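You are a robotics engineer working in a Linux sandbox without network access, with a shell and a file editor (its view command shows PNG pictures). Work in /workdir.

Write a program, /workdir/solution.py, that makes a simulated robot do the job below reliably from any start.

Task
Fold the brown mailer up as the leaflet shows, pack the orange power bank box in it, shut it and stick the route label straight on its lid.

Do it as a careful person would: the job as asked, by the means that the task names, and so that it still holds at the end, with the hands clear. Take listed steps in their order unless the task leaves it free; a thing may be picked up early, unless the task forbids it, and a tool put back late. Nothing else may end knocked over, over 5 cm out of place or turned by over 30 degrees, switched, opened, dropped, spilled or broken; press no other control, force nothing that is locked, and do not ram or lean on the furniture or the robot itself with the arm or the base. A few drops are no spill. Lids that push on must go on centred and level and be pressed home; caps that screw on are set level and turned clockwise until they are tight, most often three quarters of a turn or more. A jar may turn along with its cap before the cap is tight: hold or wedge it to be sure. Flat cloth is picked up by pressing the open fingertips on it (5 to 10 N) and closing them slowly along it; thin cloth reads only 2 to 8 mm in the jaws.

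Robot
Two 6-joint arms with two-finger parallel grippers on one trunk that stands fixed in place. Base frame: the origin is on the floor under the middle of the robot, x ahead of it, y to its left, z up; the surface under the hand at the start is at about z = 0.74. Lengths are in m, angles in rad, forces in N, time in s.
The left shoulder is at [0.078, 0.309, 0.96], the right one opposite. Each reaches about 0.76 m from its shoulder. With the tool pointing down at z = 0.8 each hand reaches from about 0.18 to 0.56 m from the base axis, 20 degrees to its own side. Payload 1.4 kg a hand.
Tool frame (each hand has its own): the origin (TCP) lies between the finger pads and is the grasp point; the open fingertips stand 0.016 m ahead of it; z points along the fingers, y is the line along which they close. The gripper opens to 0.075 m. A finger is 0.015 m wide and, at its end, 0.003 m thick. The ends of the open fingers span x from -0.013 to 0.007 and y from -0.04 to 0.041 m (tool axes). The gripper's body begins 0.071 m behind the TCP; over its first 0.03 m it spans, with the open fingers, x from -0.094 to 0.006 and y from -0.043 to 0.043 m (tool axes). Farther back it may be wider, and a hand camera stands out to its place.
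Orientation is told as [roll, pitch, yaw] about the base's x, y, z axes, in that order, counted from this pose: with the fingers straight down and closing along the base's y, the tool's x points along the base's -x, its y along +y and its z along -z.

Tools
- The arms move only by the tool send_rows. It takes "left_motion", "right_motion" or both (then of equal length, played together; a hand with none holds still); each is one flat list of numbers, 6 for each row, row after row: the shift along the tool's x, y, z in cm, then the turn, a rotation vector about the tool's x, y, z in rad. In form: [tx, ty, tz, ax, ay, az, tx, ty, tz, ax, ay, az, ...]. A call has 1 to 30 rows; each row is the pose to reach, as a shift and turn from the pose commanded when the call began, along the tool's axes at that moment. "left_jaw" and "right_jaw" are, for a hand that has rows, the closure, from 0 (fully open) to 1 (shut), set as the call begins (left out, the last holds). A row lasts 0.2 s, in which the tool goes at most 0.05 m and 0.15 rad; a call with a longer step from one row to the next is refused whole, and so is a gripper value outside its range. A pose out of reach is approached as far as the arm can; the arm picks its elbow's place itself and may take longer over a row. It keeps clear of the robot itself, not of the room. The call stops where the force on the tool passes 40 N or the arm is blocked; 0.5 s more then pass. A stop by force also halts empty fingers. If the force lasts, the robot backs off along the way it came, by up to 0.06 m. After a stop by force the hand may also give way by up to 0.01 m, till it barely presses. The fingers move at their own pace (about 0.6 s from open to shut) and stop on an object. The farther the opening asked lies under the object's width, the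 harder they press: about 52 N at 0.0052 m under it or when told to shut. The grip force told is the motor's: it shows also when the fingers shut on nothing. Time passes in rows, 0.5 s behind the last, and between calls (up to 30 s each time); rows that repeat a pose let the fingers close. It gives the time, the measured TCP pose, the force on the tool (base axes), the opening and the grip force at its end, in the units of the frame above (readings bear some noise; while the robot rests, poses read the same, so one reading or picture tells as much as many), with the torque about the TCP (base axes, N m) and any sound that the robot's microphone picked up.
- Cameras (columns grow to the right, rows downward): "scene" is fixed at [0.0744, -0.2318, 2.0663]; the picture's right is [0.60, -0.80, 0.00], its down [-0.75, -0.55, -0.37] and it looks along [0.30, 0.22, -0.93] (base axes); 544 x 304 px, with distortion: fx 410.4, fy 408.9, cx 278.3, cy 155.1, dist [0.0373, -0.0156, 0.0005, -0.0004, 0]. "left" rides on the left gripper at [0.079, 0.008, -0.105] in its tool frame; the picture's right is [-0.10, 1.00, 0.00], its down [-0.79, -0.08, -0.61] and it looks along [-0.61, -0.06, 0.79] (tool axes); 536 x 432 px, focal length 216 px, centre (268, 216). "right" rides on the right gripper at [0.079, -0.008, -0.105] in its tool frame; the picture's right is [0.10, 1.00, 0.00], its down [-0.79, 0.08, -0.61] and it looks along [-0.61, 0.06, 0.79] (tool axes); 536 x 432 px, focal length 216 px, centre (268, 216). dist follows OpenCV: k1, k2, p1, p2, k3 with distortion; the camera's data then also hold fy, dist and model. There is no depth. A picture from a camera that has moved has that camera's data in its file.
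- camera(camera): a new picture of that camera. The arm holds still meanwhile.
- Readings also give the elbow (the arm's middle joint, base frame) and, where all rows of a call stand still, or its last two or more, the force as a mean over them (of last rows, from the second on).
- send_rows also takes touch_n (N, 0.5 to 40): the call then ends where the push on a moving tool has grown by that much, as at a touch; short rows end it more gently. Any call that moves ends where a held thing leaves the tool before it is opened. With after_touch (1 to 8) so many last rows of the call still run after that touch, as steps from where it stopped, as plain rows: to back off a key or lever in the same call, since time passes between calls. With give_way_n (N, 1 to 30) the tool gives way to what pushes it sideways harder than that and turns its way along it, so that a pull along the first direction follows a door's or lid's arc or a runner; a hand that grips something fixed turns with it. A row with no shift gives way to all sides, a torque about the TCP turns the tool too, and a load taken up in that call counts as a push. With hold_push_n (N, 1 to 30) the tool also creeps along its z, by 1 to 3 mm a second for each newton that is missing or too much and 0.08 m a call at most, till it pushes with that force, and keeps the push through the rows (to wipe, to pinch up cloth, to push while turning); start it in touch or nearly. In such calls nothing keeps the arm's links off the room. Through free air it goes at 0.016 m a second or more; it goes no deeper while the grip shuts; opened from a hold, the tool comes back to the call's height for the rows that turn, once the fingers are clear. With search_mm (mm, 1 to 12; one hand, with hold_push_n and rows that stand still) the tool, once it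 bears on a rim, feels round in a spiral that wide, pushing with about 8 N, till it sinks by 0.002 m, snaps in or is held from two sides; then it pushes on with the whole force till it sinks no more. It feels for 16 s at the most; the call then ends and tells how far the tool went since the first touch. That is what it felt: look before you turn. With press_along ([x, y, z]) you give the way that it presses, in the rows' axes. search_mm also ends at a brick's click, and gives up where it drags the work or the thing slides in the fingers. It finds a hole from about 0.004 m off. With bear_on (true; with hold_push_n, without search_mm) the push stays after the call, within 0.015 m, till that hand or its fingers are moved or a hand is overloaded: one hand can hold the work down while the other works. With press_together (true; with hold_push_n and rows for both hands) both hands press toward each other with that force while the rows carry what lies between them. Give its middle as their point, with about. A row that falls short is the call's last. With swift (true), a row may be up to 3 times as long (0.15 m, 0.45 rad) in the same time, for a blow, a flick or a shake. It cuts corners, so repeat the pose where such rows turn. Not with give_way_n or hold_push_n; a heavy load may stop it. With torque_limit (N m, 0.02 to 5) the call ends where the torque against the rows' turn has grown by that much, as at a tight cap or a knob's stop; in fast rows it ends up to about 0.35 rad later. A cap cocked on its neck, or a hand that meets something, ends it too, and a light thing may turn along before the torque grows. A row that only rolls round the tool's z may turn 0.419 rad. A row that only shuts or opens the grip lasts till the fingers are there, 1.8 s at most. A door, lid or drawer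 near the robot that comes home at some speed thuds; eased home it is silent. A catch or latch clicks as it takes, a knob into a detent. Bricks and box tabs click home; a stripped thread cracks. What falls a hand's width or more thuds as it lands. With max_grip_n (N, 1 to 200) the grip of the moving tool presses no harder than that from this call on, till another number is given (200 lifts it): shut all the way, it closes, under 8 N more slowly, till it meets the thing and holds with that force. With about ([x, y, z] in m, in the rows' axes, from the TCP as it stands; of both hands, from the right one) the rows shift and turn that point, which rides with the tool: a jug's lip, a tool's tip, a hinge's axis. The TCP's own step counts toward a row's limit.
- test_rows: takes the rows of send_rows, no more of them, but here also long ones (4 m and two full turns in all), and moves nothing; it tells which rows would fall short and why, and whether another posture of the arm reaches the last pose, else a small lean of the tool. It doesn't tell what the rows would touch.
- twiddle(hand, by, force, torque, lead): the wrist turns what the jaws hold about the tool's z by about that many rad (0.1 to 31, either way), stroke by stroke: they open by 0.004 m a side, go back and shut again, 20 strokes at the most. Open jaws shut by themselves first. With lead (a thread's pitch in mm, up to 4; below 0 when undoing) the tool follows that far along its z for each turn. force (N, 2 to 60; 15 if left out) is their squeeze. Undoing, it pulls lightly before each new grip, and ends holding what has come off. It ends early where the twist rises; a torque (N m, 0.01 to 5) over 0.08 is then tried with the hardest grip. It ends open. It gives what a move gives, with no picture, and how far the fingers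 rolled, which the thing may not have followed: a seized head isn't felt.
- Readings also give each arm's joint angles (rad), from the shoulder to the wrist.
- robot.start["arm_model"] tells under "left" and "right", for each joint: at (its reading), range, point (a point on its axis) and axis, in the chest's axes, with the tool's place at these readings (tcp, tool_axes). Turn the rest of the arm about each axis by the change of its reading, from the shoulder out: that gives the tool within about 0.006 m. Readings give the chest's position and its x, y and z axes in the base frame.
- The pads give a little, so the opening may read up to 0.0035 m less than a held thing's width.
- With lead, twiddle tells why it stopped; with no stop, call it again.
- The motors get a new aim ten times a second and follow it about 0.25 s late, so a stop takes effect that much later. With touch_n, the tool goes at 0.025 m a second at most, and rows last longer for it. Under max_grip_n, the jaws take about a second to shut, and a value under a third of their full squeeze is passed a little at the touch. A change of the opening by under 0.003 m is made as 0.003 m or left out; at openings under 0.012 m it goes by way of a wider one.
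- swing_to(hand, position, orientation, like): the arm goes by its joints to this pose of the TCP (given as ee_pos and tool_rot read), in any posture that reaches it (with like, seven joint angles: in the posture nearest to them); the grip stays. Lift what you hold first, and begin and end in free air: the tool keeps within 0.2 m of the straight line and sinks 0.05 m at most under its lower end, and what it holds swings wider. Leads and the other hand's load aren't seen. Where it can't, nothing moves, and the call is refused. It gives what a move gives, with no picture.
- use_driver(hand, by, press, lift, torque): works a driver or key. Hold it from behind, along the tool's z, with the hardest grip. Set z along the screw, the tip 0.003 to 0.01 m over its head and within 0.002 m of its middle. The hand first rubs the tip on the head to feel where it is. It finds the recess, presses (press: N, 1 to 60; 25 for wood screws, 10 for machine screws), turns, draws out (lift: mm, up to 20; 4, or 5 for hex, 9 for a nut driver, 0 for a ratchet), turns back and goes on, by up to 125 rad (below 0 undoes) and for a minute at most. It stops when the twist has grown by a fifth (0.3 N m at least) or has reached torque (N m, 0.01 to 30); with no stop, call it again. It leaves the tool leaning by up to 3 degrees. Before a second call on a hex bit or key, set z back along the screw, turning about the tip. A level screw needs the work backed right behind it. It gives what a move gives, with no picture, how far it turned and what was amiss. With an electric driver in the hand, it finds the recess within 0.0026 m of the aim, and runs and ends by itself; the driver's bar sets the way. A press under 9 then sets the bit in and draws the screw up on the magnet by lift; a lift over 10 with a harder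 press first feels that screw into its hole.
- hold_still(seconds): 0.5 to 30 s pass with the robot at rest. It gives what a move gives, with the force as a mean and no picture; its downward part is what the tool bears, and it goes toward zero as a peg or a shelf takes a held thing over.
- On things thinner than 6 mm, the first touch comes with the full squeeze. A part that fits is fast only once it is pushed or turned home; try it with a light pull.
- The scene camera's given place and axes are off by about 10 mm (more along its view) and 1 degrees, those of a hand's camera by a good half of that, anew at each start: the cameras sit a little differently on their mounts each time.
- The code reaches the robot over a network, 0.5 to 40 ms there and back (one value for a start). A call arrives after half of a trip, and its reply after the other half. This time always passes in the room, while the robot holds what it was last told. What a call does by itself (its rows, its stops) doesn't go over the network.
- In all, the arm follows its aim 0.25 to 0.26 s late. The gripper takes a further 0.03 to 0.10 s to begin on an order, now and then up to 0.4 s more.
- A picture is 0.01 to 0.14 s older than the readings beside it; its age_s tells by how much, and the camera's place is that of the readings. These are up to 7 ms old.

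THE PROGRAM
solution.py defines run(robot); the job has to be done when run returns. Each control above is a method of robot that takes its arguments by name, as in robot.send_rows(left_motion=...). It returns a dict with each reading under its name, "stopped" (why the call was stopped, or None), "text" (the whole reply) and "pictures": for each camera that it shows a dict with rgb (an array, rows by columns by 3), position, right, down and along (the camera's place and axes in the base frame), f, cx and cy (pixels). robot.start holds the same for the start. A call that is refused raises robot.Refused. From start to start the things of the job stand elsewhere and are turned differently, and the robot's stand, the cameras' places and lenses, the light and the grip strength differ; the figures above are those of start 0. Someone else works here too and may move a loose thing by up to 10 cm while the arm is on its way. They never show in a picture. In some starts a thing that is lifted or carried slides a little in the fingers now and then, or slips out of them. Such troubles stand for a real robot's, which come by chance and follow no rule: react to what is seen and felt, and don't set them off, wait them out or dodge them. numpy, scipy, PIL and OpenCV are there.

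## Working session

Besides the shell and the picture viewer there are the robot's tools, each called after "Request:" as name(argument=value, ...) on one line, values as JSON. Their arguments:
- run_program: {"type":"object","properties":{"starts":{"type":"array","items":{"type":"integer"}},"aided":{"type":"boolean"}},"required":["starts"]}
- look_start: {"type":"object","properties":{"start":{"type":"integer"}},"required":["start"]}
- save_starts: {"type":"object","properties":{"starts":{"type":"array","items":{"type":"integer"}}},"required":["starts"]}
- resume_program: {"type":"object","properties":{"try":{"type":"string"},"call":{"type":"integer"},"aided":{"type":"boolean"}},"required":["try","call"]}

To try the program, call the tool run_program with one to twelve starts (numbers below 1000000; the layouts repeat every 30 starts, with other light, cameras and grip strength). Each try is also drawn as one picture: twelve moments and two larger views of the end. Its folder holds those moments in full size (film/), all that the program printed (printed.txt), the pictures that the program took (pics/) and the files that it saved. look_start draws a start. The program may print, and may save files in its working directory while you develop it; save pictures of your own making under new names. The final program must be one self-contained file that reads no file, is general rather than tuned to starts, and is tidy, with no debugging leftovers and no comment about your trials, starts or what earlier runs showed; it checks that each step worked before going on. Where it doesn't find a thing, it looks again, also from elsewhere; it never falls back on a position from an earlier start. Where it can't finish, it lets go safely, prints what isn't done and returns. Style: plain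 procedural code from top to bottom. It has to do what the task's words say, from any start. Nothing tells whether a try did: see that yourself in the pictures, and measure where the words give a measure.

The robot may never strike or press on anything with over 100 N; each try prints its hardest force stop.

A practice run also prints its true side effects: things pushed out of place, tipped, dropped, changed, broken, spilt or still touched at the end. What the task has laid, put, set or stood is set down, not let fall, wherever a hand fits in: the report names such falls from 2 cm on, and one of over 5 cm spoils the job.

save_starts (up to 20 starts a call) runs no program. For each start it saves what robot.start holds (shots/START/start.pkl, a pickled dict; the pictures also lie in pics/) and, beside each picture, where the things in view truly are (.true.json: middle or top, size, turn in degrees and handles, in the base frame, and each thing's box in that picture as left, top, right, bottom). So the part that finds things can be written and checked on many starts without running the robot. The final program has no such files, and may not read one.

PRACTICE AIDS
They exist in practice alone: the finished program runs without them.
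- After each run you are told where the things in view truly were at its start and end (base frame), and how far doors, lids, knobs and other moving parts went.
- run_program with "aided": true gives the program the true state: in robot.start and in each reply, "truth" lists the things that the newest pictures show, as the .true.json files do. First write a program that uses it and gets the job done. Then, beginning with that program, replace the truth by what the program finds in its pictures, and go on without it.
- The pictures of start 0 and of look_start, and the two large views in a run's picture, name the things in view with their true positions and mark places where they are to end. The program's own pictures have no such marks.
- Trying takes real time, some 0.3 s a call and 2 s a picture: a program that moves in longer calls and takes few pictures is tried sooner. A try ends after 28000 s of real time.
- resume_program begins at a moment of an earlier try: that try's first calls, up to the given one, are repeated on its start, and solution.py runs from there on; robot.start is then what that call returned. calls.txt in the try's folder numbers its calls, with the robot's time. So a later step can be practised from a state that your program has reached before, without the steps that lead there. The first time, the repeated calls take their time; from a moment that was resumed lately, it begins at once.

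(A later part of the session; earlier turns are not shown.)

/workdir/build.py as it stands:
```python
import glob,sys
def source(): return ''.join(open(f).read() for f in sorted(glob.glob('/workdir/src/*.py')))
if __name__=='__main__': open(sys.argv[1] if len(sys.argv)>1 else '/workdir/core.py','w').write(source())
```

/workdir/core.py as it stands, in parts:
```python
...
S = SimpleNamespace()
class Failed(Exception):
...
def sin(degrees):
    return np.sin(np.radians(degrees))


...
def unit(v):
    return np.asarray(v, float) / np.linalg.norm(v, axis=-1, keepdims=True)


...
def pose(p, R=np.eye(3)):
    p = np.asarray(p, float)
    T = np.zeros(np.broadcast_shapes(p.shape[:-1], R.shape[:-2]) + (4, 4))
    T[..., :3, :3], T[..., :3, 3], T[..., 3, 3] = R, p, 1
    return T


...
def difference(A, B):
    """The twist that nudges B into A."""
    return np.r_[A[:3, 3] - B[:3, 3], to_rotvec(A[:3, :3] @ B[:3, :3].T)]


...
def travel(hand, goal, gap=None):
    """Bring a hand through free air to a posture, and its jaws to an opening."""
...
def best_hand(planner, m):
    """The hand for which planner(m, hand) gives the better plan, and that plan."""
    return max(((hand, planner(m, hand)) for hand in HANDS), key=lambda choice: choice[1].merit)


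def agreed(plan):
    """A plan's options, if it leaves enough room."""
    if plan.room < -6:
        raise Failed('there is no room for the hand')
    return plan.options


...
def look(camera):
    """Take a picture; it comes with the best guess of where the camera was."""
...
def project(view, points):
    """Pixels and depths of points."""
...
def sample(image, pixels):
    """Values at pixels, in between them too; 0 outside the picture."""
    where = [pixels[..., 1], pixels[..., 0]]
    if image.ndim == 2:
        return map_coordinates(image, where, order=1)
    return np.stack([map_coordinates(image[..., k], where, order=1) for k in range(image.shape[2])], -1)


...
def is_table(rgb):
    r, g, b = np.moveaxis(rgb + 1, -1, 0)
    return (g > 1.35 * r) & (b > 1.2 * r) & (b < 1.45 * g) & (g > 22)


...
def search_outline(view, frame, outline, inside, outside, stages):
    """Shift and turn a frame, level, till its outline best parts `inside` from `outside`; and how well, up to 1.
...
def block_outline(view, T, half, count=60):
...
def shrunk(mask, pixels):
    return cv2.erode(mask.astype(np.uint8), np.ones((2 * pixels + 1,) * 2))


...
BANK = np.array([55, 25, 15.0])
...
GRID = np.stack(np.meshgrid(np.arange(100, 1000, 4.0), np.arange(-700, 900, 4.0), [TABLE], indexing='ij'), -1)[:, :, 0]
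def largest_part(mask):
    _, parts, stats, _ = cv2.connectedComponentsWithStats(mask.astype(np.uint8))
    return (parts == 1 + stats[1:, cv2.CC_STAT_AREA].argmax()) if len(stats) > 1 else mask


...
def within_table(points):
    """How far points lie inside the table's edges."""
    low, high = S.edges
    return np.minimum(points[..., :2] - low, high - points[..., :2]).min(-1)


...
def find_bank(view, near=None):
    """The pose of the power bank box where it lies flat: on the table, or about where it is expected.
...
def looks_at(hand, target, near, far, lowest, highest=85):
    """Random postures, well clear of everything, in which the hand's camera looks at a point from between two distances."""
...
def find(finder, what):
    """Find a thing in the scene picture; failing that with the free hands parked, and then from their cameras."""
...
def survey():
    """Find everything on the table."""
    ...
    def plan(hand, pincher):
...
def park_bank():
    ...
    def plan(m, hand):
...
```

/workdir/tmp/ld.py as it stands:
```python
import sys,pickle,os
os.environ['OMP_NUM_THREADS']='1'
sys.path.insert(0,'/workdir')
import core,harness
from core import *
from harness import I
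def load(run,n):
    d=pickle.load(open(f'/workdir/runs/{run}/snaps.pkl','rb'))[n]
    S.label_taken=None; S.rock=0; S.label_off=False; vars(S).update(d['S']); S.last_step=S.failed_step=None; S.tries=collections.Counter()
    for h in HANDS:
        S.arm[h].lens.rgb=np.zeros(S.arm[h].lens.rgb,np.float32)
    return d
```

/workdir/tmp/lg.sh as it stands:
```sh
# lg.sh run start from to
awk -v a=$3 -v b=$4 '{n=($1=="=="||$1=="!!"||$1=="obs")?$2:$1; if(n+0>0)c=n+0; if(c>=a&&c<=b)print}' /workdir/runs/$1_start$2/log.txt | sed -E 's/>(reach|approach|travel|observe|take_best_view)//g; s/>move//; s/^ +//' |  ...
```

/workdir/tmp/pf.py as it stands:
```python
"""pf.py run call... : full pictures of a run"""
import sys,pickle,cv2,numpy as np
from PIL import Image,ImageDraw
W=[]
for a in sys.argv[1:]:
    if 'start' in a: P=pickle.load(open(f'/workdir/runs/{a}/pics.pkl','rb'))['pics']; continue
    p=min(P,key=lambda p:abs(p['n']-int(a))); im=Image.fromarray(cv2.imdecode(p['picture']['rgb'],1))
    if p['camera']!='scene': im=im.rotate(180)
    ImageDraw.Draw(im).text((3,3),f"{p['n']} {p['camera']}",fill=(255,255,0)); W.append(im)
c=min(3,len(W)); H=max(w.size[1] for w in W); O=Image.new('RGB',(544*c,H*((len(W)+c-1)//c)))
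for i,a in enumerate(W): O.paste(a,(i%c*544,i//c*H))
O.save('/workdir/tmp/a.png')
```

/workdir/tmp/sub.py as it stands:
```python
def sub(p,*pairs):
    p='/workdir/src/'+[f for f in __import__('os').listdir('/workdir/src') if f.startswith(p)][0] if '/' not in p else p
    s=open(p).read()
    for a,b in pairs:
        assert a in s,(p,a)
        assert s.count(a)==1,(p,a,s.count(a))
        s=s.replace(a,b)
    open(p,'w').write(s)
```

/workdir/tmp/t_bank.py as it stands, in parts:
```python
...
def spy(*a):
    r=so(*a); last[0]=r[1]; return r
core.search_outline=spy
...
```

View /workdir/tmp/a.png

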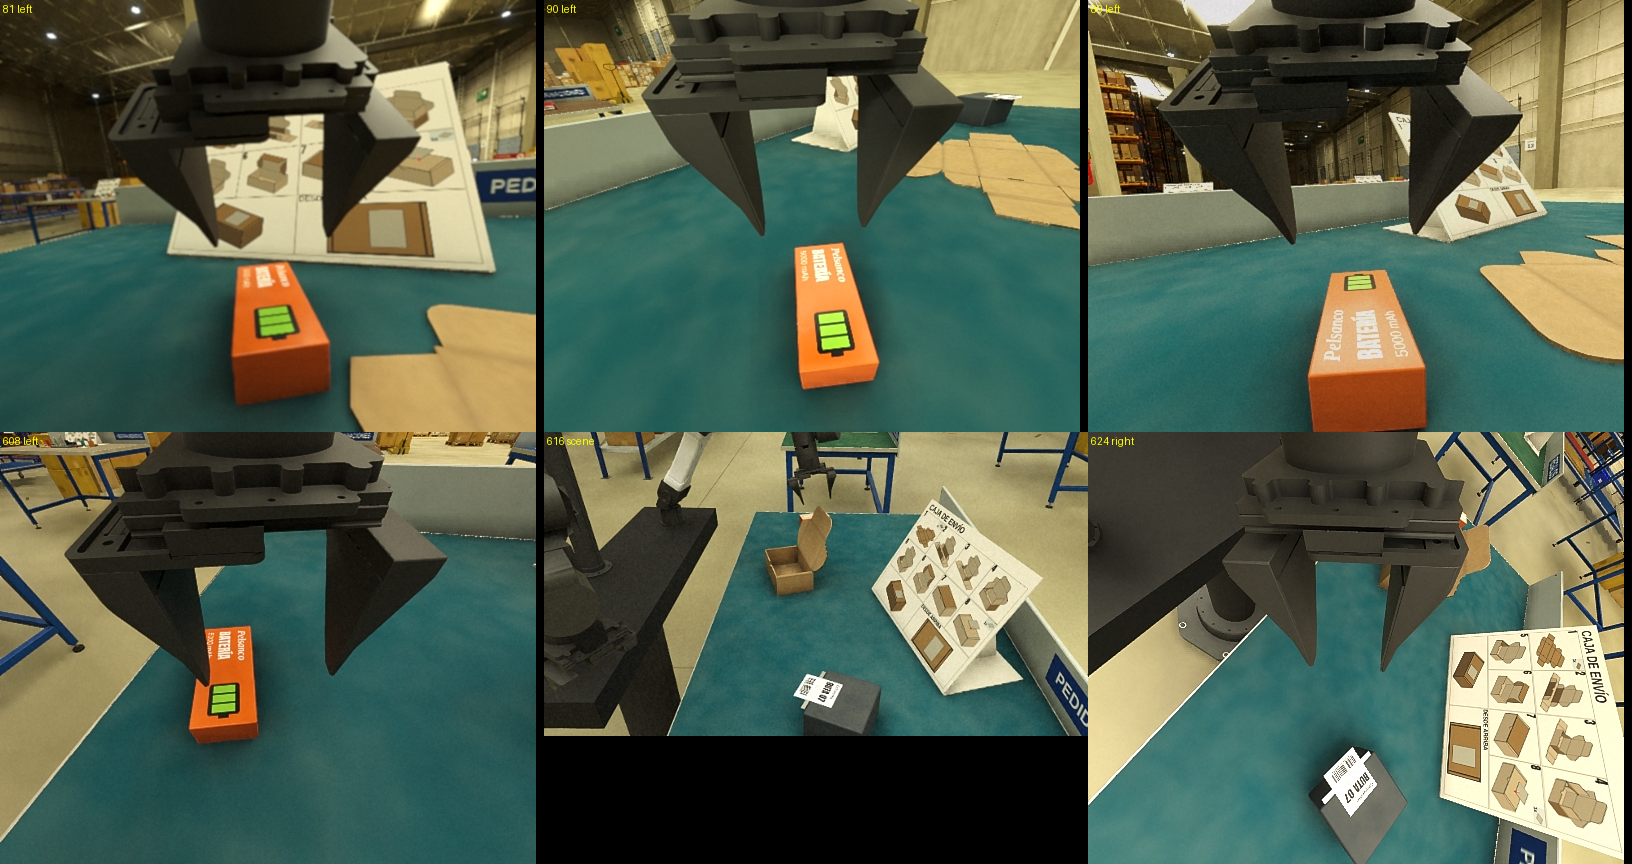

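```bash
cd /workdir && PYTHONPATH=tmp python - <<'E'
from sub import sub
sub('e_',('''def find_table(view):
    """Where on the grid the table is."""
    bare = is_table(sample(view.rgb, project(view, GRID)[0])).astype(np.uint8)
    bare = cv2.morphologyEx(bare, cv2.MORPH_OPEN, np.ones((3, 3)))
    bare = largest_part(cv2.dilate(bare, np.ones((1, 61)))) & (bare > 0)
    if bare.sum() < 10000:
        return None
    low, high = np.percentile(GRID[bare], [0.3, 99.7], axis=0)
    return ((GRID >= low) & (GRID <= high)).all(-1)
''','''def seen_steeply(view):
    """Where on the grid a camera looks down steeply enough to tell distances."""
    return unit(view.T[:3, 3] - GRID)[..., 2] > sin(19)


def find_table(view, least=10000):
    """The least and the greatest x and y of the table's top, if a picture shows so many grid points of it."""
    bare = (is_table(sample(view.rgb, project(view, GRID)[0])) & seen_steeply(view)).astype(np.uint8)
    bare = cv2.morphologyEx(bare, cv2.MORPH_OPEN, np.ones((3, 3)))
    bare = largest_part(cv2.dilate(bare, np.ones((1, 61)))) & (bare > 0)
    return np.percentile(GRID[bare][:, :2], [0.3, 99.7], axis=0) if bare.sum() > least else None
'''),('''    if near is None:
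        spot = cv2.boxFilter(sample(orange, project(view, GRID + 25 * Z)[0]) * shrunk(S.table, 5), -1, (21, 21))
        near, stages = pose(GRID.reshape(-1, 3)[spot.argmax()] + 15 * Z), [(42, 7, 90, 10)]
    else:
        stages = [(24, 4, 18, 6)]
    frame, score = search_outline(view, near, lambda T: block_outline(view, T, BANK), orange, 1 - orange,
                                  stages + [(6, 2, 8, 2), (2, 0.5, 2, 0.5)])
    return frame if score > 0.4 else None
''','''
    def fit(T, stage):
        return search_outline(view, T, lambda T: block_outline(view, T, BANK), orange, 1 - orange,
                              [stage, (6, 2, 8, 2), (2, 0.5, 2, 0.5)])

    if near is not None:
        frame, score = fit(near, (24, 4, 18, 6))
        return frame if score > 0.45 else None
    spots = sample(orange, project(view, GRID + 25 * Z)[0]) * seen_steeply(view) * (within_table(GRID) > 10)
    spots, fits = cv2.boxFilter(spots, -1, (21, 21)), []
    for _ in range(3):
        spot = GRID.reshape(-1, 3)[spots.argmax()]
        spots[np.linalg.norm(GRID - spot, axis=-1) < 70] = 0
        fits.append(fit(pose(spot + 15 * Z), (42, 7, 90, 10)))
    frame, score = max(fits, key=lambda found: found[1])
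    return frame if score > 0.55 and within_table(frame[:3, 3]) > 0 else None
'''),('''(41, 41))) * cv2.erode(S.table.astype(np.uint8), np.ones((9, 9)))''','''(41, 41))) * (within_table(GRID) > 15)'''))
sub('g_',('''    S.table = find(find_table, 'the table')
    S.edges = GRID[S.table].min(0)[:2], GRID[S.table].max(0)[:2]
''','''    S.edges = find(find_table, 'the table')
'''))
E
python build.py; sed -i 's/^    r=so(\*a); last\[0\]=r\[1\]; return r/    r=so(*a); last[0]=max(last[0],r[1]); return r/' tmp/t_bank.py; time python tmp/t_bank.py $(ls runs | grep '^\(098\|099\|100\)_'); grep -n "shrunk" src/*.py
```

```text
317 good 214 [0.55, 0.69, 0.79, 0.84, 0.88]
false 0
missed 41
   ('098_start60', 241, 'right') 0.05
   ('098_start63', 431, 'right') 0.32
   ('098_start68', 143, 'left') 0.07
   ('098_start71', 269, 'right') 0.38
   ('098_start71', 201, 'scene') 0.40
   ('098_start74', 318, 'scene') 0.02
   ('098_start74', 320, 'right') 0.26
   ('099_start121', 336, 'right') 0.27
   ('099_start121', 206, 'left') 0.47
   ('099_start121', 103, 'scene') 0.32
   ('099_start121', 313, 'right') 0.27
   ('099_start121', 161, 'scene') 0.37
   ('099_start123', 258, 'scene') 0.31
   ('099_start124', 313, 'right') 0.30
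   ('099_start124', 103, 'right') 0.21
   ('099_start126', 316, 'right') 0.29
   ('099_start126', 278, 'right') 0.28
   ('099_start126', 390, 'scene') 0.51
   ('099_start128', 421, 'scene') 0.25
   ('099_start133', 355, 'right') 0.12
   ('099_start133', 94, 'right') 0.01
   ('099_start136', 375, 'right') 0.35
   ('099_start136', 550, 'left') 0.20
   ('099_start136', 503, 'left') 0.33
   ('099_start136', 531, 'left') 0.34
   ('099_start136', 542, 'left') 0.45
   ('099_start137', 592, 'right') 0.07
   ('100_start138', 616, 'scene') 0.42
   ('100_start138', 166, 'scene') 0.41
   ('100_start138', 95, 'scene') 0.42
   ('100_start138', 536, 'scene') 0.39
   ('100_start138', 427, 'right') 0.35
   ('100_start139', 344, 'right') 0.32
   ('100_start144', 147, 'right') 0.06
   ('100_start144', 303, 'left') 0.35
   ('100_start145', 521, 'right') 0.30
   ('100_start145', 659, 'right') 0.32
   ('100_start145', 557, 'right') 0.29
   ('100_start146', 313, 'scene') 0.55
   ('100_start149', 103, 'right') 0.19
   ('100_start149', 197, 'scene') 0.34
weak
   ('098_start60', 90, 'left', np.True_) 0.59 1
   ('098_start63', 381, 'left', np.True_) 0.62 1
   ('099_start128', 589, 'scene', np.True_) 0.59 2
   ('099_start133', 364, 'scene', np.False_) 0.55 2
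   ('099_start133', 353, 'scene', np.False_) 0.55 2
   ('099_start133', 184, 'left', np.True_) 0.55 4
   ('100_start145', 433, 'left', np.True_) 0.56 2
src/d_vision.py:269:    """Where in a view, shrunk by a scale, the mailer would be."""
src/d_vision.py:280:def shrunk(mask, pixels):
src/d_vision.py:295:    card, alike, table = (cv2.resize(shrunk(mask, 1).astype(np.float32), size, interpolation=cv2.INTER_AREA)
src/d_vision.py:310:    inside = shrunk(silhouette(view, m), 1 + int(3 / pixel_size(view, m.box))) > 0
real	0m56.581s
user	0m55.351s
sys	0m0.951s
```

```bash
cd /workdir && PYTHONPATH=tmp python - <<'E'
from sub import sub
sub('e_',('score > 0.45 else','score > 0.4 else'))
sub('g_',('''    free = [hand for hand in HANDS if not S.arm[hand].busy]
    for camera in ['scene', 'scene'] + 2 * free:
        if camera != 'scene':
            postures = looks_at(camera, np.array([450, -180 * SIDE[camera], TABLE]), 380, 480, 55)
            travel(camera, postures[np.random.default_rng().integers(len(postures))])
        found = finder(look(camera))
''','''    tours = [(hand, out) for out in (450, 130, 300) for hand in HANDS if not S.arm[hand].busy]
    for camera, out in 2 * [('scene', None)] + tours:
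        if camera != 'scene':
            for q in looks_at(camera, np.array([450, -out * SIDE[camera], TABLE]), 340, 460, 55)[S.failures % 3:][:1]:
                travel(camera, q)
        found = finder(look(camera))
'''),('''def hidden(eye, points, balls):''','''def find_table_ends():
    """The scene camera may not show the whole length of the table, so let the parked hands look too."""
    for hand in HANDS:
        seen = find_table(look(hand), 2000)
        if seen is not None:
            S.edges[:, 1] = min(S.edges[0, 1], seen[0, 1]), max(S.edges[1, 1], seen[1, 1])


def hidden(eye, points, balls):'''))
sub('f_',('''    S.scene = view.T
    survey()
''','''    S.scene = view.T
    survey()
    find_table_ends()
'''))
sub('k_',('''    seen = find_bank(look(hand), T)
    if seen is None or np.linalg.norm(difference(seen, T)[:3]) > 18:
        raise''','''    view = look(hand)
    seen = find_bank(view, T)
    if seen is None or np.linalg.norm(difference(seen, T)[:3]) > 18:
        seen = find_bank(view)
        if seen is not None:
            S.things['bank'] = (seen, BANK)
        raise'''),('''    hand, plan = best_hand(plan_packing, S.mailer)
    k = agreed(plan)
''','''    hand, plan = best_hand(plan_packing, S.mailer)
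    if plan.room < -6:
        return park_bank()
    k = plan.options
'''))
E
cat src/j_sides.py
```

```text
# ---------------------------------------------------------------- the ears and the side walls
# The mailer lies with its front to the robot. Each hand folds the side nearer to it while the other holds the mailer.

WORKER = {'-': 'left', '+': 'right'}
FRONT_HOLD = dict(along=50, side=1, lean=-30)


def hold_way(m, mark, lifted=False):
    """The hand that holds the mailer while a side is folded; lifted, it lets a fingertip in under that side's flap."""
    if mark == '-':
        lift = moved(m, pose(32 * Z) @ m.box)
        return front_way(lift, **FRONT_HOLD, angle=76) if lifted else front_way(m, **FRONT_HOLD, press=4)
    tilt = pose(-90 * X) @ pose([0, 0, 0], turn(Y, -9)) @ pose(90 * X)
    return side_way(moved(m, m.box @ tilt), '-', press=1) if lifted else side_way(m, '-', press=4)


def holder_stance(m, mark):
    return stance_at(OTHER[WORKER[mark]], [hold_way(m, mark)], 6)


def plan_hold(m, mark):
    ways = [shifted(hold_way(m, mark), 50 * Z), hold_way(m, mark), hold_way(m, mark, True)]
    return SimpleNamespace(room=ease(OTHER[WORKER[mark]], ways, 30)[0])


def hold(mark):
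    holder = OTHER[WORKER[mark]]
    if S.arm[holder].busy:
        return
    if mark == '-':
        seize(holder, FRONT_HOLD)
        S.mailer = folded(S.mailer, {'front': 90})
    else:
        seize_side(holder, '-')
    move({holder: [hold_way(S.mailer, mark)]}, 40)


def ears(mark):
    return 'front ear' + mark, 'back ear' + mark


def ear_ways(m, name, rise_out, rise, lean, roll_out, roll):
    """A shut fingertip sweeps an ear round, from where it stands to well past square."""
    wall, out, begin = name[:-5], SIGN[name[-1]] * X, min(m.folds[name], 30)
    root = apply(m.poses[wall], CREASE[name] - 12 * OUTWARD[wall])

    def toward(angle):
        return m.poses[wall][:3, :3] @ (cos(angle) * out + sin(angle) * Z)

    def axes(share):
        height = mix(rise_out, rise, share)
        fingers = tan(lean * share) * OUTWARD[wall] - cos(height) * out - sin(height) * Z
        return m.box[:3, :3] @ pointing(fingers, Z, -out[0] * mix(roll_out, roll, share))

    return [way(root + far * toward(begin) + behind * toward(begin - 90) + up * Z, axes(0))
            for far, behind, up in ((75, 18, 40), (37, 14, 0))] + [
        way(root + 33 * toward(angle) + 6 * toward(angle - 90), axes(np.clip((angle - 30) / 100, 0, 1)),
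            push=toward(angle + 90) * angle / 70) for angle in [(begin + 40) / 2, *np.linspace(40, 153, 6)]]


def plan_ear(m, name):
    mark, blocks = name[-1], blocks_of(m, 'lid', 'wing', 'tuck', 'back')
    return search(lambda **k: [ease(WORKER[mark], ear_ways(m, name, **k), 0, blocks, holder_stance(m, mark)) + 5], 14,
                  rise_out=(42, 52, 65), rise=(40, 55, 70), lean=(-10, 0, 40), roll_out=(-30, 0, 65), roll=(-25, 0, 110))


def fold_ear(name):
    mark, hand = name[-1], WORKER[name[-1]]
    hold(mark)
    k = agreed(plan_ear(S.mailer, name))
    ways = approach(hand, lambda m: ear_ways(m, name, **k), 0)
    S.unsure = {name: 85, 'front': 85, 'back': S.mailer.folds['back']}
    move({hand: ways[:5]}, 70)
    drive({hand: ways[5:] + ways[-1:]}, 10)
    wait(8)
    move({hand: [ways[7], ways[6], shifted(ways[5]), shifted(ways[5], 45 * SIGN[mark] * S.mailer.box[:3, 0] + 20 * Z)]}, 70)
    folds = S.mailer.folds
    observe({ear: (folds[ear], 4 + folds[ear] / 12) for ear in ears(mark)}
            | {name: (80, 30), 'back': (folds['back'] - 5, 7), 'lid': (folds['lid'], 4)}, 3, [hand])


def observe_ears(mark):
    observe(dict.fromkeys(ears(mark), (55, 30)), 3, HANDS, [dict.fromkeys(ears(mark), angle) for angle in (20, 90)])


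def nudge_ways(m, rise, lean, roll):
    """A shut fingertip reaches in behind the back wall and stands it upright."""
    R = m.box[:3, :3] @ pointing(cos(rise) * X - sin(rise) * Z - tan(lean) * Y, -Y, roll)
    return [way(apply(crease_frame(m, 'back'), along * Y + 44 * ray(angle) + behind * ray(angle - 90)), R,
                push=-push * m.box[:3, 1]) for along, angle, behind, push in
            ((125, m.folds['back'], 22, 0), (68, m.folds['back'], 18, 0), (68, 92, 5, 3))]


def plan_nudge(m):
    def rooms(**k):
        ways = nudge_ways(m, **k)
        return [ease('left', ways[:2], 0, blocks_of(m)) + 8,
                ease('left', ways[2:], 0, blocks_of(folded(m, {'back': 92}))) + 8]
    return search(rooms, rise=(8, 20, 50), lean=(-5, 10, 35), roll=(-110, 0, 110))


def nudge_back():
    hold('-')
    ways = reach('left', nudge_ways(S.mailer, **agreed(plan_nudge(S.mailer))), 0)
    S.unsure = {'back': 90, 'lid': S.mailer.folds['lid']}
    move({'left': ways[1:]}, 50)
    wait(2)
    move({'left': ways[1::-1]}, 60)
    observe({'back': (90, 4), 'lid': (S.mailer.folds['lid'], 4)})


def rolled_in(mark):
    return {'outer' + mark: 89.5, 'top' + mark: 81.5, 'inner' + mark: 98}


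def curl_of(m, mark):
    return m.folds['top' + mark] + m.folds['inner' + mark]


def observe_roll(mark):
    observe({name: (angle, 15) for name, angle in rolled_in(mark).items()}, 3, [WORKER[mark]], [sprung(rolled_in(mark))])


def roll_ways(m, mark, rise, lean_out, lean):
    """A fingertip gets under a side flap and curls it up; then the fingers open and take the outer wall between them.

    A flap that has been rolled before, and has sprung out, is taken between them at once.
    """
    side, outer = -SIGN[mark], m.folds['outer' + mark]

    def at(p, angle, share, gap=0, push=(0, 0, 0)):
        return way(p, across(angle, side, -side * mix(lean_out, lean, share)),
                   TIP + side * (gap / 2 + 1.3) * (gap > 0) * Y, push)

    under = [at(59 * ray(a) + 6.8 * ray(a + b / 2) + 33 * ray(a + b) + 4 * ray(a + b - 90),
                36, share, 0, ray(a + b + 90) * a / 60)
             for a, b, share in ((15, 5, 0), (30, 15, 0.1), (45, 25, 0.3), (58, 38, 0.5))]
    low = (4 * np.abs(sin(lean_out)) + 8 * (mark == '+')) * Z
    ways = [at([144, 0, 35], rise, 0), at(low + [138, 0, 4], rise, 0), at(low + [102, 0, 2], 40, 0)] + under
    if curl_of(m, mark) > 70:
        ways = [shifted(at(50 * ray(outer) + 8 * ray(outer - 90), 35, 0.6, 40), back=back) for back in (45, 0)]
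    ways += [at(height * ray(a) + 3 * ray(a - 90), angle, share, 40, push) for a, height, angle, share, push in (
        (max(62, outer), 52, 35, 0.6, -X), (max(80, outer), 48, 48, 0.8, -X),
        (88, 47, 65, 1, -X - Z), (89, 42, 86, 1, -3 * Z))]
    return placed(crease_frame(m, 'outer' + mark), ways)


def fork_way(m, mark, lean, height, gap, press=0):
    """Astride a side wall, the outer finger against it."""
    side = -SIGN[mark]
    fork = way(2 * X + height * Z, across(90, side, -side * lean), TIP + side * gap / 2 * Y, -press * Z)
    return placed(crease_frame(m, 'outer' + mark), [fork])[0]


def plan_roll(m, mark):
    def rooms(**k):
        ways, around = roll_ways(m, mark, **k), (blocks_of(m, 'lid', 'wing', 'tuck'), holder_stance(m, mark))
        return [ease(WORKER[mark], ways[:-4], 0, *around) + 4,
                ease(WORKER[mark], ways[-4:] + [fork_way(m, mark, k['lean'], 28, 28)], 30, *around) + 5,
                ease(WORKER[mark], [fork_way(m, mark, k['lean'], 13, 10, 16)], 10) + 8]
    return search(rooms, 5, rise=(40, 40, 65), lean_out=(-20, 0, 35), lean=(28, 35, 40))


def note_locked(mark):
    """A tab that has clicked into its slot keeps its side, and by the ears the front and back walls, square."""
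    S.fixed |= {'front': 90, 'back': 90} | dict.fromkeys(ears(mark), 89.5) | rolled_in(mark)
    S.mailer = folded(S.mailer, S.fixed)


def seat_tab(hand, mark, lean):
    """Squeeze the doubled wall lightly and slide down it, which drags the tab into its slot."""
    move({hand: [fork_way(S.mailer, mark, lean, 20, 11)]}, 30)
    set_jaws(hand, 0, 5)
    wait(1)
    if S.arm[hand].gap > 11.5:
        set_jaws(hand, 0, 13)
        wait(1)
    if S.arm[hand].gap < 4.5:
        raise Failed('the side wall is not between the fingers')
    for height, press in ((14, 10), (13, 16)):
        if not S.clicks:
            bear_down(hand, [fork_way(S.mailer, mark, lean, height, 10, press)], 20)
            wait(1)
    move({hand: [fork_way(S.mailer, mark, lean, 14, 10, 3)]}, 20)
    set_jaws(hand, 15, 200)


def get_under_flap(mark, k):
    """One hand tips the mailer so that the other's fingertip can slip in under a side flap."""
    hand, holder = WORKER[mark], OTHER[WORKER[mark]]
    ways = reach(hand, roll_ways(S.mailer, mark, **k), 0)
    move({hand: ways[1:2]}, 60)
    settle(hand)
    move({holder: [hold_way(S.mailer, mark, True)]}, 50)
    move({hand: ways[2:3]}, 60)
    move({holder: [shifted(hold_way(S.mailer, mark), 4 * Z), hold_way(S.mailer, mark)]}, 50)
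    folds = S.mailer.folds
    observe({'outer' + mark: (folds['outer' + mark] + 4, 4), 'inner' + mark: (folds['inner' + mark], 4)}, 4)
    return roll_ways(S.mailer, mark, **k)[3:]


def roll_side(mark):
    """Stand the outer wall up and roll the inner wall in over the ears, till its tab clicks into the slot."""
    hand = WORKER[mark]
    hold(mark)
    k = agreed(plan_roll(S.mailer, mark))
    if curl_of(S.mailer, mark) > 70:
        observe_roll(mark)
        ways = approach(hand, lambda m: roll_ways(m, mark, **k), 40)
    else:
        ways = get_under_flap(mark, k)
    S.unsure, lean = rolled_in(mark), k['lean']
    move({hand: ways[:-4]}, 60)
    move({hand: ways[-4:-3]}, 60, {hand: 40}, max_grip_n=200)
    move({hand: ways[-3:]}, 50)
    move({hand: [fork_way(S.mailer, mark, lean, 28, 30, 3)]}, 30, {hand: 32})
    check_arrival(hand, 22)
    drive({hand: [fork_way(S.mailer, mark, lean, 18, 30, 2)] * 2}, 10)
    wait(6)
    move({hand: [fork_way(S.mailer, mark, lean, 19, 13)] * 3}, 30, {hand: 14}, insist=True, max_grip_n=22)
    wait(0.5)
    for _ in range(4):
        if not S.clicks:
            seat_tab(hand, mark, lean)
    let_go(hand, 26, 65)
    if S.clicks:
        note_locked(mark)
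    observe_roll(mark)


def top_ways(m, mark, rise, lean, side):
    R = pointing(tan(lean) * Y - SIGN[mark] * cos(rise) * X - sin(rise) * Z, side * X)
    return placed(m.box, [way([SIGN[mark] * 84.5, -8, height], R, push=-press * Z)
                          for height, press in ((90, 0), (61, 0), (62, 12))])


def press_side(mark):
    """Press on top of a side wall whose tab sits in the slot but has not clicked."""
    hand = WORKER[mark]
    around = blocks_of(S.mailer), stance_now(OTHER[hand])
    k = agreed(search(lambda **k: [ease(hand, top_ways(S.mailer, mark, **k), 30, *around)],
                      rise=(70, 90, 100), lean=(-5, 0, 15), side=[1, -1]))
    ways = approach(hand, lambda m: top_ways(m, mark, **k), 30)
    move({hand: ways}, 40)
    wait(1)
    move({hand: ways[1::-1]})


def loose_ears(mark):
    """The ears that stick out so far that they would hold the outer wall down."""
    return [name for name in ears(mark) if S.mailer.folds[name] < 77 - 3 * max(0, S.tries[fold_ear] - 6)]


def station_for_side(mark):
    m = folded(S.mailer, {'front': 90})
    eared = dict.fromkeys(ears(mark), 90)
    planners = [lambda m: plan_hold(m, mark), lambda m: plan_roll(folded(m, eared), mark)]
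    planners += [functools.partial(plan_ear, name=name) for name in loose_ears(mark)]
    if mark == '-':
        planners.append(lambda m: plan_nudge(folded(m, {**eared, 'back': 80})))
    return station(m, np.array([410, 20, -85] if mark == '-' else [410, 120, -92]), planners)


def carry_by_side(goal):
    hold('+')
    here = np.array([*S.mailer.box[:2, 3], yaw_of(S.mailer.box)])
    there = np.array([*goal[:2, 3], here[2] + wrap(yaw_of(goal) - here[2])])
    carry('left', hold_way(S.mailer, '+'), on_table(*np.linspace(here, there, 5).T), 4)
    observe(shift=6)


def work_on_side(mark):
    folds = S.mailer.folds
    if folds['outer' + mark] > 80 and curl_of(S.mailer, mark) > 160:
        if S.clicks:
            return note_locked(mark)
        if S.last_step != press_side:
            return attempt(press_side, mark)
    S.clicks = 0
    if S.last_step == roll_side and S.unsure and folds['outer' + mark] < 40:
        return attempt(observe_ears, mark)
    if not S.arm[OTHER[WORKER[mark]]].busy:
        goal = station_for_side(mark)
        if goal is not S.mailer.box:
            return attempt(carry_by_front if mark == '-' else carry_by_side, goal)
    if loose_ears(mark):
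        return attempt(fold_ear, loose_ears(mark)[0])
    if mark == '-' and folds['back'] < 88 and S.last_step not in (nudge_back, roll_side, observe_ears):
        return attempt(nudge_back)
    attempt(roll_side, mark)
```

```bash
cd /workdir && grep '^==\|^!!' runs/100_start145/log.txt | cut -c1-150 | sed -n 8,60p; bash tmp/lg.sh 100 145 372 440 200
```

```text
== 182 carry_by_front (410,60,0) at (444,152,-112) t=301 cpu=32
== 212 fold_front at (411,78,-1) t=351 cpu=35
== 227 raise_back at (415,70,-1) t=384 cpu=37
== 254 fold_back at (418,58,-0) t=433 cpu=39
== 283 carry_by_front (410,20,-85) at (421,64,2) t=475 cpu=42
== 297 fold_ear front ear- at (414,20,-85) t=508 cpu=47
== 321 fold_ear back ear- at (416,20,-84) t=548 cpu=49
== 337 fold_ear back ear- at (411,14,-84) t=575 cpu=51
== 353 fold_ear back ear- at (408,12,-83) t=602 cpu=53
== 369 roll_side - at (406,13,-83) t=630 cpu=55
!! 390 roll_side went wrong: the side wall is not between the fingers
== 407 observe_ears - at (404,9,-82) t=697 cpu=60
== 410 fold_ear front ear- at (405,10,-82) t=704 cpu=63
== 434 fold_ear front ear- at (422,0,-84) t=750 cpu=65
== 450 fold_ear back ear- at (422,-0,-84) t=775 cpu=66
== 469 nudge_back at (420,1,-83) t=802 cpu=70
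== 476 roll_side - at (418,3,-82) t=816 cpu=70
!! 497 roll_side went wrong: the side wall is not between the fingers
== 514 observe_ears - at (423,5,-81) t=881 cpu=76
== 517 roll_side - at (423,5,-81) t=888 cpu=78
!! 547 roll_side went wrong: the side wall is not between the fingers
== 564 observe_ears - at (423,8,-80) t=972 cpu=84
== 567 roll_side - at (423,8,-80) t=979 cpu=85
!! 597 roll_side went wrong: the side wall is not between the fingers
== 614 observe_ears - at (428,13,-80) t=1065 cpu=91
== 617 fold_ear front ear- at (429,13,-79) t=1068 cpu=93
== 643 nudge_back at (434,7,-80) t=1119 cpu=95
== 650 roll_side - at (432,7,-79) t=1132 cpu=96
!! 671 roll_side went wrong: the side wall is not between the fingers
!! 687 Not done: a side wall is not rolled in
372 fold_sides:2850>roll_side>get_under_flap>settle l(-227,-2,6)e(-2,-1,-1)g0/38 
373 fold_sides:2850>roll_side>get_under_flap r(48,-60,66)e(-5,-4,-2)g3/28 fr=61 ba=91 box(2,-6,1) tilt16
374 fold_sides:2850>roll_side>get_under_flap l(-203,2,2)e(-1,4,-2)g0/38 ou-=2 box(5,4,-1) tilt16
375 fold_sides:2850>roll_side>get_under_flap r(46,-53,36)e(-3,-3,-2)g3/28 fr=90 ou-=4 to-=5 in-=4
obs 378 slr err(-2,-0,0) ba90/118 li-24/-32? be--5/87 to-5/0 in-4/8 wi-10/0?
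379 fold_sides:2850>roll_side l(-122,-5,94)e(-4,-2,2)g0/38 ou-=0 to-=30 in-=-1
380 fold_sides:2850>roll_side l(-104,-8,63)e(-7,-2,-1)g40/0 
381 fold_sides:2850>roll_side l(-68,-1,43)e(0,-4,-2)g40/0 fe-=74
382 fold_sides:2850>roll_side l(-80,-2,26)e(-2,3,-4)g32/0 fe-=44
383 fold_sides:2850>roll_side>drive l(-82,-2,17)e(-2,4,-2)g32/0 fe-=30
384 fold_sides:2850>roll_side>drive l(-80,-0,18)e(-0,2,-2)g32/0 fe-=32
385 fold_sides:2850>roll_side>wait fe-=35
386 fold_sides:2850>roll_side l(-81,1,25)e(2,-4,4)g13/0 fe-=49
387 fold_sides:2850>roll_side>wait 
388 fold_sides:2850>roll_side>seat_tab l(-83,1,24)e(2,-4,3)g13/0 
389 fold_sides:2850>roll_side>seat_tab>set_jaws l(-86,-0,23)e(0,-1,1)g0/34 
390 fold_sides:2850>roll_side>seat_tab>wait fe-=47
!! 390 roll_side went wrong: the side wall is not between the fingers
391 fold_sides:2850>with_both_hands>back_off l(-86,-0,23)e(1,-0,1)g0/35 
392 fold_sides:2850>with_both_hands>back_off>set_jaws l(-87,0,23)e(1,-0,1)g0/35 
393 fold_sides:2850>with_both_hands>back_off l(-87,-26,70)e(2,1,1)g0/35 fe-=59
394 fold_sides:2850>with_both_hands>back_off r(48,-54,37)e(-4,-2,-1)g3/28 ba=90 box(-4,1,0)
395 fold_sides:2850>with_both_hands>back_off>set_jaws r(46,-52,39)e(-1,1,1)g23/0 fr=83
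396 fold_sides:2850>with_both_hands>back_off r(67,-48,90)e(2,3,2)g23/0 
397 fold_sides:2850>take_stock l(-105,-23,247)e(0,-0,2)g0/36 
obs 400 slr err(-1,-1,1) tu-1/-5 fe-59/89 be--5/87 to-30/11? in--1/18? wi-10/0
401 fold_sides:2850>with_both_hands>park l(-512,-142,234)e(2,-0,-0)g0/35 
402 fold_sides:2850>with_both_hands>park r(480,-264,235)e(2,0,1)g23/0 
403 fold_sides:2850>with_both_hands>park r(479,-264,236)e(1,1,2)g23/0 
404 fold_sides:2850>take_stock l(-103,58,173)e(21,86,12)g0/35 L0:21 
405 fold_sides:2850>take_stock l(-18,25,160)e(-1,-1,-1)g0/35 
obs 407 sl err(-0,-1,1) fe-59/89 be--5/87 to-30/8 in--1/18? wi-10/0
== 407 observe_ears - at (404,9,-82) t=697 cpu=60
408 fold_sides:2850_ears l(-99,-29,115)e(0,-1,1)g0/34 
obs 410 sl err(-1,-0,1) fe-59/-2 to-30/8 in--1/19 wi-10/0
== 410 fold_ear front ear- at (405,10,-82) t=704 cpu=63
411 fold_sides:2850>fold_ear>hold>seize>make_room>park l(-512,-144,235)e(-0,-0,1)g0/35 
412 fold_sides:2850>fold_ear>hold>seize r(47,-63,79)e(-3,3,-0)g45/0 
obs 414 sr err(-2,-1,1) fe-59/-2 to-30/9? in--1/19? wi-10/0
415 fold_sides:2850>fold_ear>hold>seize r(49,-59,36)e(-4,-1,-1)g45/0 
416 fold_sides:2850>fold_ear>hold>seize>grasp>set_jaws r(47,-57,37)e(-1,1,-0)g3/28 box(-2,-1,1)
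417 fold_sides:2850>fold_ear>hold>seize>grasp>wait 
418 fold_sides:2850>fold_ear>hold r(46,-52,38)e(1,4,0)g3/27 fr=89
plan 25 rise_out=52 rise=55 lean=-0 roll_out=3 roll=13
419 fold_sides:2850>fold_ear l(-162,-76,59)e(-4,2,-1)g0/35 
obs 422 slr err(-0,-0,0) fe-59/-2 to-30/8 in--1/19 wi-10/0?
423 fold_sides:2850>fold_ear l(-119,-63,17)e(-11,3,-3)g0/35 fr=87 ba=88 box(14,15,-6)
424 fold_sides:2850>fold_ear>drive l(-115,-65,14)e(-15,6,-6)g0/34 to-=33 in-=2 box(4,4,-1)
425 fold_sides:2850>fold_ear>drive l(-113,-64,11)e(-11,14,-9)g0/35 to-=34 box(5,4,-1)
426 fold_sides:2850>fold_ear>drive l(-113,-62,9)e(-5,22,-11)g0/34 L3:10 box(5,1,0)
427 fold_sides:2850>fold_ear>drive l(-91,-66,28)e(0,10,8)g0/35 to-=56 in-=9
428 fold_sides:2850>fold_ear>drive l(-77,-78,16)e(-16,-5,-4)g0/35 to-=48 in-=6
429 fold_sides:2850>fold_ear>wait 
430 fold_sides:2850>fold_ear l(-153,-39,41)e(2,0,1)g0/35 to-=25 in-=-0 box(-14,-7,6)
431 fold_sides:2850>fold_ear l(-123,-23,80)e(-2,1,-3)g0/34 
obs 434 slr err(-3,-1,0) to-25/7 in--0/18 wi-10/0
== 434 fold_ear front ear- at (422,0,-84) t=750 cpu=65
plan 25 rise_out=52 rise=56 lean=3 roll_out=3 roll=5
435 fold_sides:2850>fold_ear l(-161,-31,60)e(1,-1,-1)g0/35 
obs 438 slr err(-2,0,0) to-25/7 in--0/17 wi-10/1
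439 fold_sides:2850>fold_ear l(-104,-19,26)e(7,-2,5)g0/34 fe-=69 to-=22
440 fold_sides:2850>fold_ear>drive l(-93,-17,24)e(3,-1,3)g0/35 fe-=85 to-=21 in-=-2
```

```bash
cd /workdir && bash tmp/lg.sh 100 145 283 372 170
```

```text
obs 283 slr err(0,-0,-0) 
== 283 carry_by_front (410,20,-85) at (421,64,2) t=475 cpu=42
284 fold_sides:2850>carry_by_front>seize>make_room>park r(-239,-555,236)e(1,1,2)g0/36 
285 fold_sides:2850>carry_by_front>seize l(-30,-82,71)e(-2,0,-3)g45/0 
obs 287 sl err(0,-1,0) 
288 fold_sides:2850>carry_by_front>seize l(-30,-64,35)e(-3,3,1)g45/0 
289 fold_sides:2850>carry_by_front>seize>grasp>set_jaws l(-28,-66,35)e(-1,1,1)g3/28 
290 fold_sides:2850>carry_by_front>seize>grasp>wait 
291 fold_sides:2850>carry_by_front>carry l(-28,-53,38)e(4,1,1)g3/28 fr=88 ba=93 box(-7,-44,-87)
292 fold_sides:2850>carry_by_front>let_go l(-30,-52,39)e(4,1,1)g3/27 
293 fold_sides:2850>carry_by_front>let_go>set_jaws l(-28,-53,39)e(3,-1,2)g45/0 fr=83
294 fold_sides:2850>carry_by_front>let_go l(-50,-54,85)e(2,-3,3)g45/0 
295 fold_sides:2850>carry_by_front l(-114,-95,136)e(0,0,-0)g45/0 
obs 297 sl err(-1,-0,0) 
== 297 fold_ear front ear- at (414,20,-85) t=508 cpu=47
298 fold_sides:2850>fold_ear>hold>seize r(51,-64,76)e(-2,-1,-3)g45/0 
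obs 301 slr err(-0,-1,0) 
302 fold_sides:2850>fold_ear>hold>seize r(50,-59,36)e(-3,-1,-2)g45/0 
303 fold_sides:2850>fold_ear>hold>seize>grasp>set_jaws r(49,-56,36)e(-0,1,-1)g2/54 
304 fold_sides:2850>fold_ear>hold>seize>grasp>wait 
305 fold_sides:2850>fold_ear>hold r(48,-52,36)e(2,3,-2)g3/28 fr=90
plan 25 rise_out=53 rise=55 lean=4 roll_out=2 roll=0
306 fold_sides:2850>fold_ear l(-158,-77,58)e(-5,-1,-2)g0/38 
obs 309 slr err(-1,-0,1) 
310 fold_sides:2850>fold_ear l(-108,-29,18)e(-1,0,-2)g0/38 fe-=54 box(2,2,-0)
311 fold_sides:2850>fold_ear>drive l(-96,-24,18)e(-2,0,-2)g0/37 fe-=79
312 fold_sides:2850>fold_ear>drive l(-83,-20,22)e(1,-0,2)g0/37 fe-=105
313 fold_sides:2850>fold_ear>drive l(-71,-29,19)e(-4,-1,-1)g0/37 fe-=137
314 fold_sides:2850>fold_ear>drive l(-63,-40,18)e(-7,2,-2)g0/38 fe-=164
315 fold_sides:2850>fold_ear>drive l(-59,-33,21)e(0,-1,1)g0/38 fe-=153
316 fold_sides:2850>fold_ear>wait 
317 fold_sides:2850>fold_ear l(-140,-18,41)e(4,-0,1)g0/38 fe-=87
318 fold_sides:2850>fold_ear l(-108,-7,80)e(-1,1,-3)g0/38 
obs 321 slr err(-1,-1,1) 
== 321 fold_ear back ear- at (416,20,-84) t=548 cpu=49
plan 24 rise_out=51 rise=55 lean=22 roll_out=24 roll=44
322 fold_sides:2850>fold_ear l(-126,118,59)e(4,-1,-3)g0/38 
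obs 325 slr err(-1,-1,1) 
326 fold_sides:2850>fold_ear l(-113,47,22)e(16,10,3)g0/38 fr=91 ba=105 be-=10 box(-1,-5,2)
327 fold_sides:2850>fold_ear>drive l(-102,43,25)e(18,11,6)g0/38 ba=115 ou-=-2 to-=2
328 fold_sides:2850>fold_ear>drive l(-83,36,28)e(11,2,9)g0/38 ba=128 li=-25 be-=1 ou-=-0 box(3,-2,0)
329 fold_sides:2850>fold_ear>drive l(-88,44,23)e(16,16,4)g0/38 wi-=3 box(3,1,-1)
330 fold_sides:2850>fold_ear>drive l(-88,50,23)e(19,20,3)g0/38 ba=126 box(5,3,-2)
331 fold_sides:2850>fold_ear>drive l(-89,50,24)e(22,20,4)g0/38 ba=123 li=-23 wi-=7
332 fold_sides:2850>fold_ear>wait ba=121
333 fold_sides:2850>fold_ear l(-146,26,37)e(1,-0,-2)g0/38 ba=112 be-=-5 wi-=1 box(-3,-5,2)
334 fold_sides:2850>fold_ear l(-127,9,84)e(-0,0,0)g0/38 
obs 337 slr err(-2,0,0) 
== 337 fold_ear back ear- at (411,14,-84) t=575 cpu=51
plan 19 rise_out=50 rise=55 lean=33 roll_out=28 roll=63
338 fold_sides:2850>fold_ear l(-161,66,66)e(-1,0,-2)g0/38 
obs 341 slr err(-2,-0,1) 
342 fold_sides:2850>fold_ear l(-112,40,21)e(21,7,13)g0/38 ba=126 be-=2
343 fold_sides:2850>fold_ear>drive l(-99,37,22)e(23,6,16)g0/37 ba=131 li=-31 be-=1
344 fold_sides:2850>fold_ear>drive l(-87,37,25)e(22,7,20)g0/38 ba=135 li=-36 wi-=3
345 fold_sides:2850>fold_ear>drive l(-94,42,26)e(26,18,18)g0/38 wi-=12 box(8,1,-1)
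346 fold_sides:2850>fold_ear>drive l(-99,43,28)e(31,22,17)g0/38 ba=130 li=-30 wi-=14 box(7,5,-4)
347 fold_sides:2850>fold_ear>drive l(-100,45,29)e(33,23,18)g0/37 
348 fold_sides:2850>fold_ear>wait 
349 fold_sides:2850>fold_ear l(-142,21,28)e(3,1,2)g0/37 ba=118 li=-24 be-=-5 wi-=1 box(-13,-11,6)
350 fold_sides:2850>fold_ear l(-93,-54,175)e(0,-0,3)g0/38 
obs 353 slr err(-2,1,-0) 
== 353 fold_ear back ear- at (408,12,-83) t=602 cpu=53
plan 17 rise_out=50 rise=55 lean=37 roll_out=30 roll=68
354 fold_sides:2850>fold_ear l(-160,62,66)e(-2,0,-3)g0/38 
obs 357 slr err(-2,0,1) 
358 fold_sides:2850>fold_ear l(-109,42,20)e(22,5,15)g0/38 ba=127 li=-26 be-=1
359 fold_sides:2850>fold_ear>drive l(-96,38,21)e(23,3,19)g0/38 ba=134 li=-36
360 fold_sides:2850>fold_ear>drive l(-87,39,25)e(26,8,23)g0/37 ba=136 li=-38 wi-=5
361 fold_sides:2850>fold_ear>drive l(-95,45,26)e(30,19,22)g0/38 wi-=15 box(8,1,-2)
362 fold_sides:2850>fold_ear>drive l(-100,50,29)e(35,25,21)g0/38 ba=130 li=-34 wi-=20 box(6,4,-3)
363 fold_sides:2850>fold_ear>drive l(-101,50,29)e(36,26,21)g0/37 L4:11 
364 fold_sides:2850>fold_ear>wait ba=127 wi-=23
365 fold_sides:2850>fold_ear l(-135,33,33)e(15,-2,11)g0/38 li=-26 wi-=10 box(-15,-9,5)
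366 fold_sides:2850>fold_ear l(-119,-63,182)e(1,1,1)g0/38 ba=119 li=-24
obs 369 slr err(-2,-0,0) li-24/-30 be-1/87? wi-10/0
== 369 roll_side - at (406,13,-83) t=630 cpu=55
plan 5 rise=40 lean_out=15 lean=37
370 fold_sides:2850>roll_side>get_under_flap l(-234,-3,35)e(-3,0,-1)g0/38 
371 fold_sides:2850>roll_side>get_under_flap l(-228,-6,5)e(-6,-0,-1)g0/38 be-=-5
372 fold_sides:2850>roll_side>get_under_flap>settle l(-227,-2,6)e(-2,-1,-1)g0/38 
```

```bash
cd /workdir && python tmp/pf.py 100_start145 326 337 353 369 377 410
```

```text
(no output)
```

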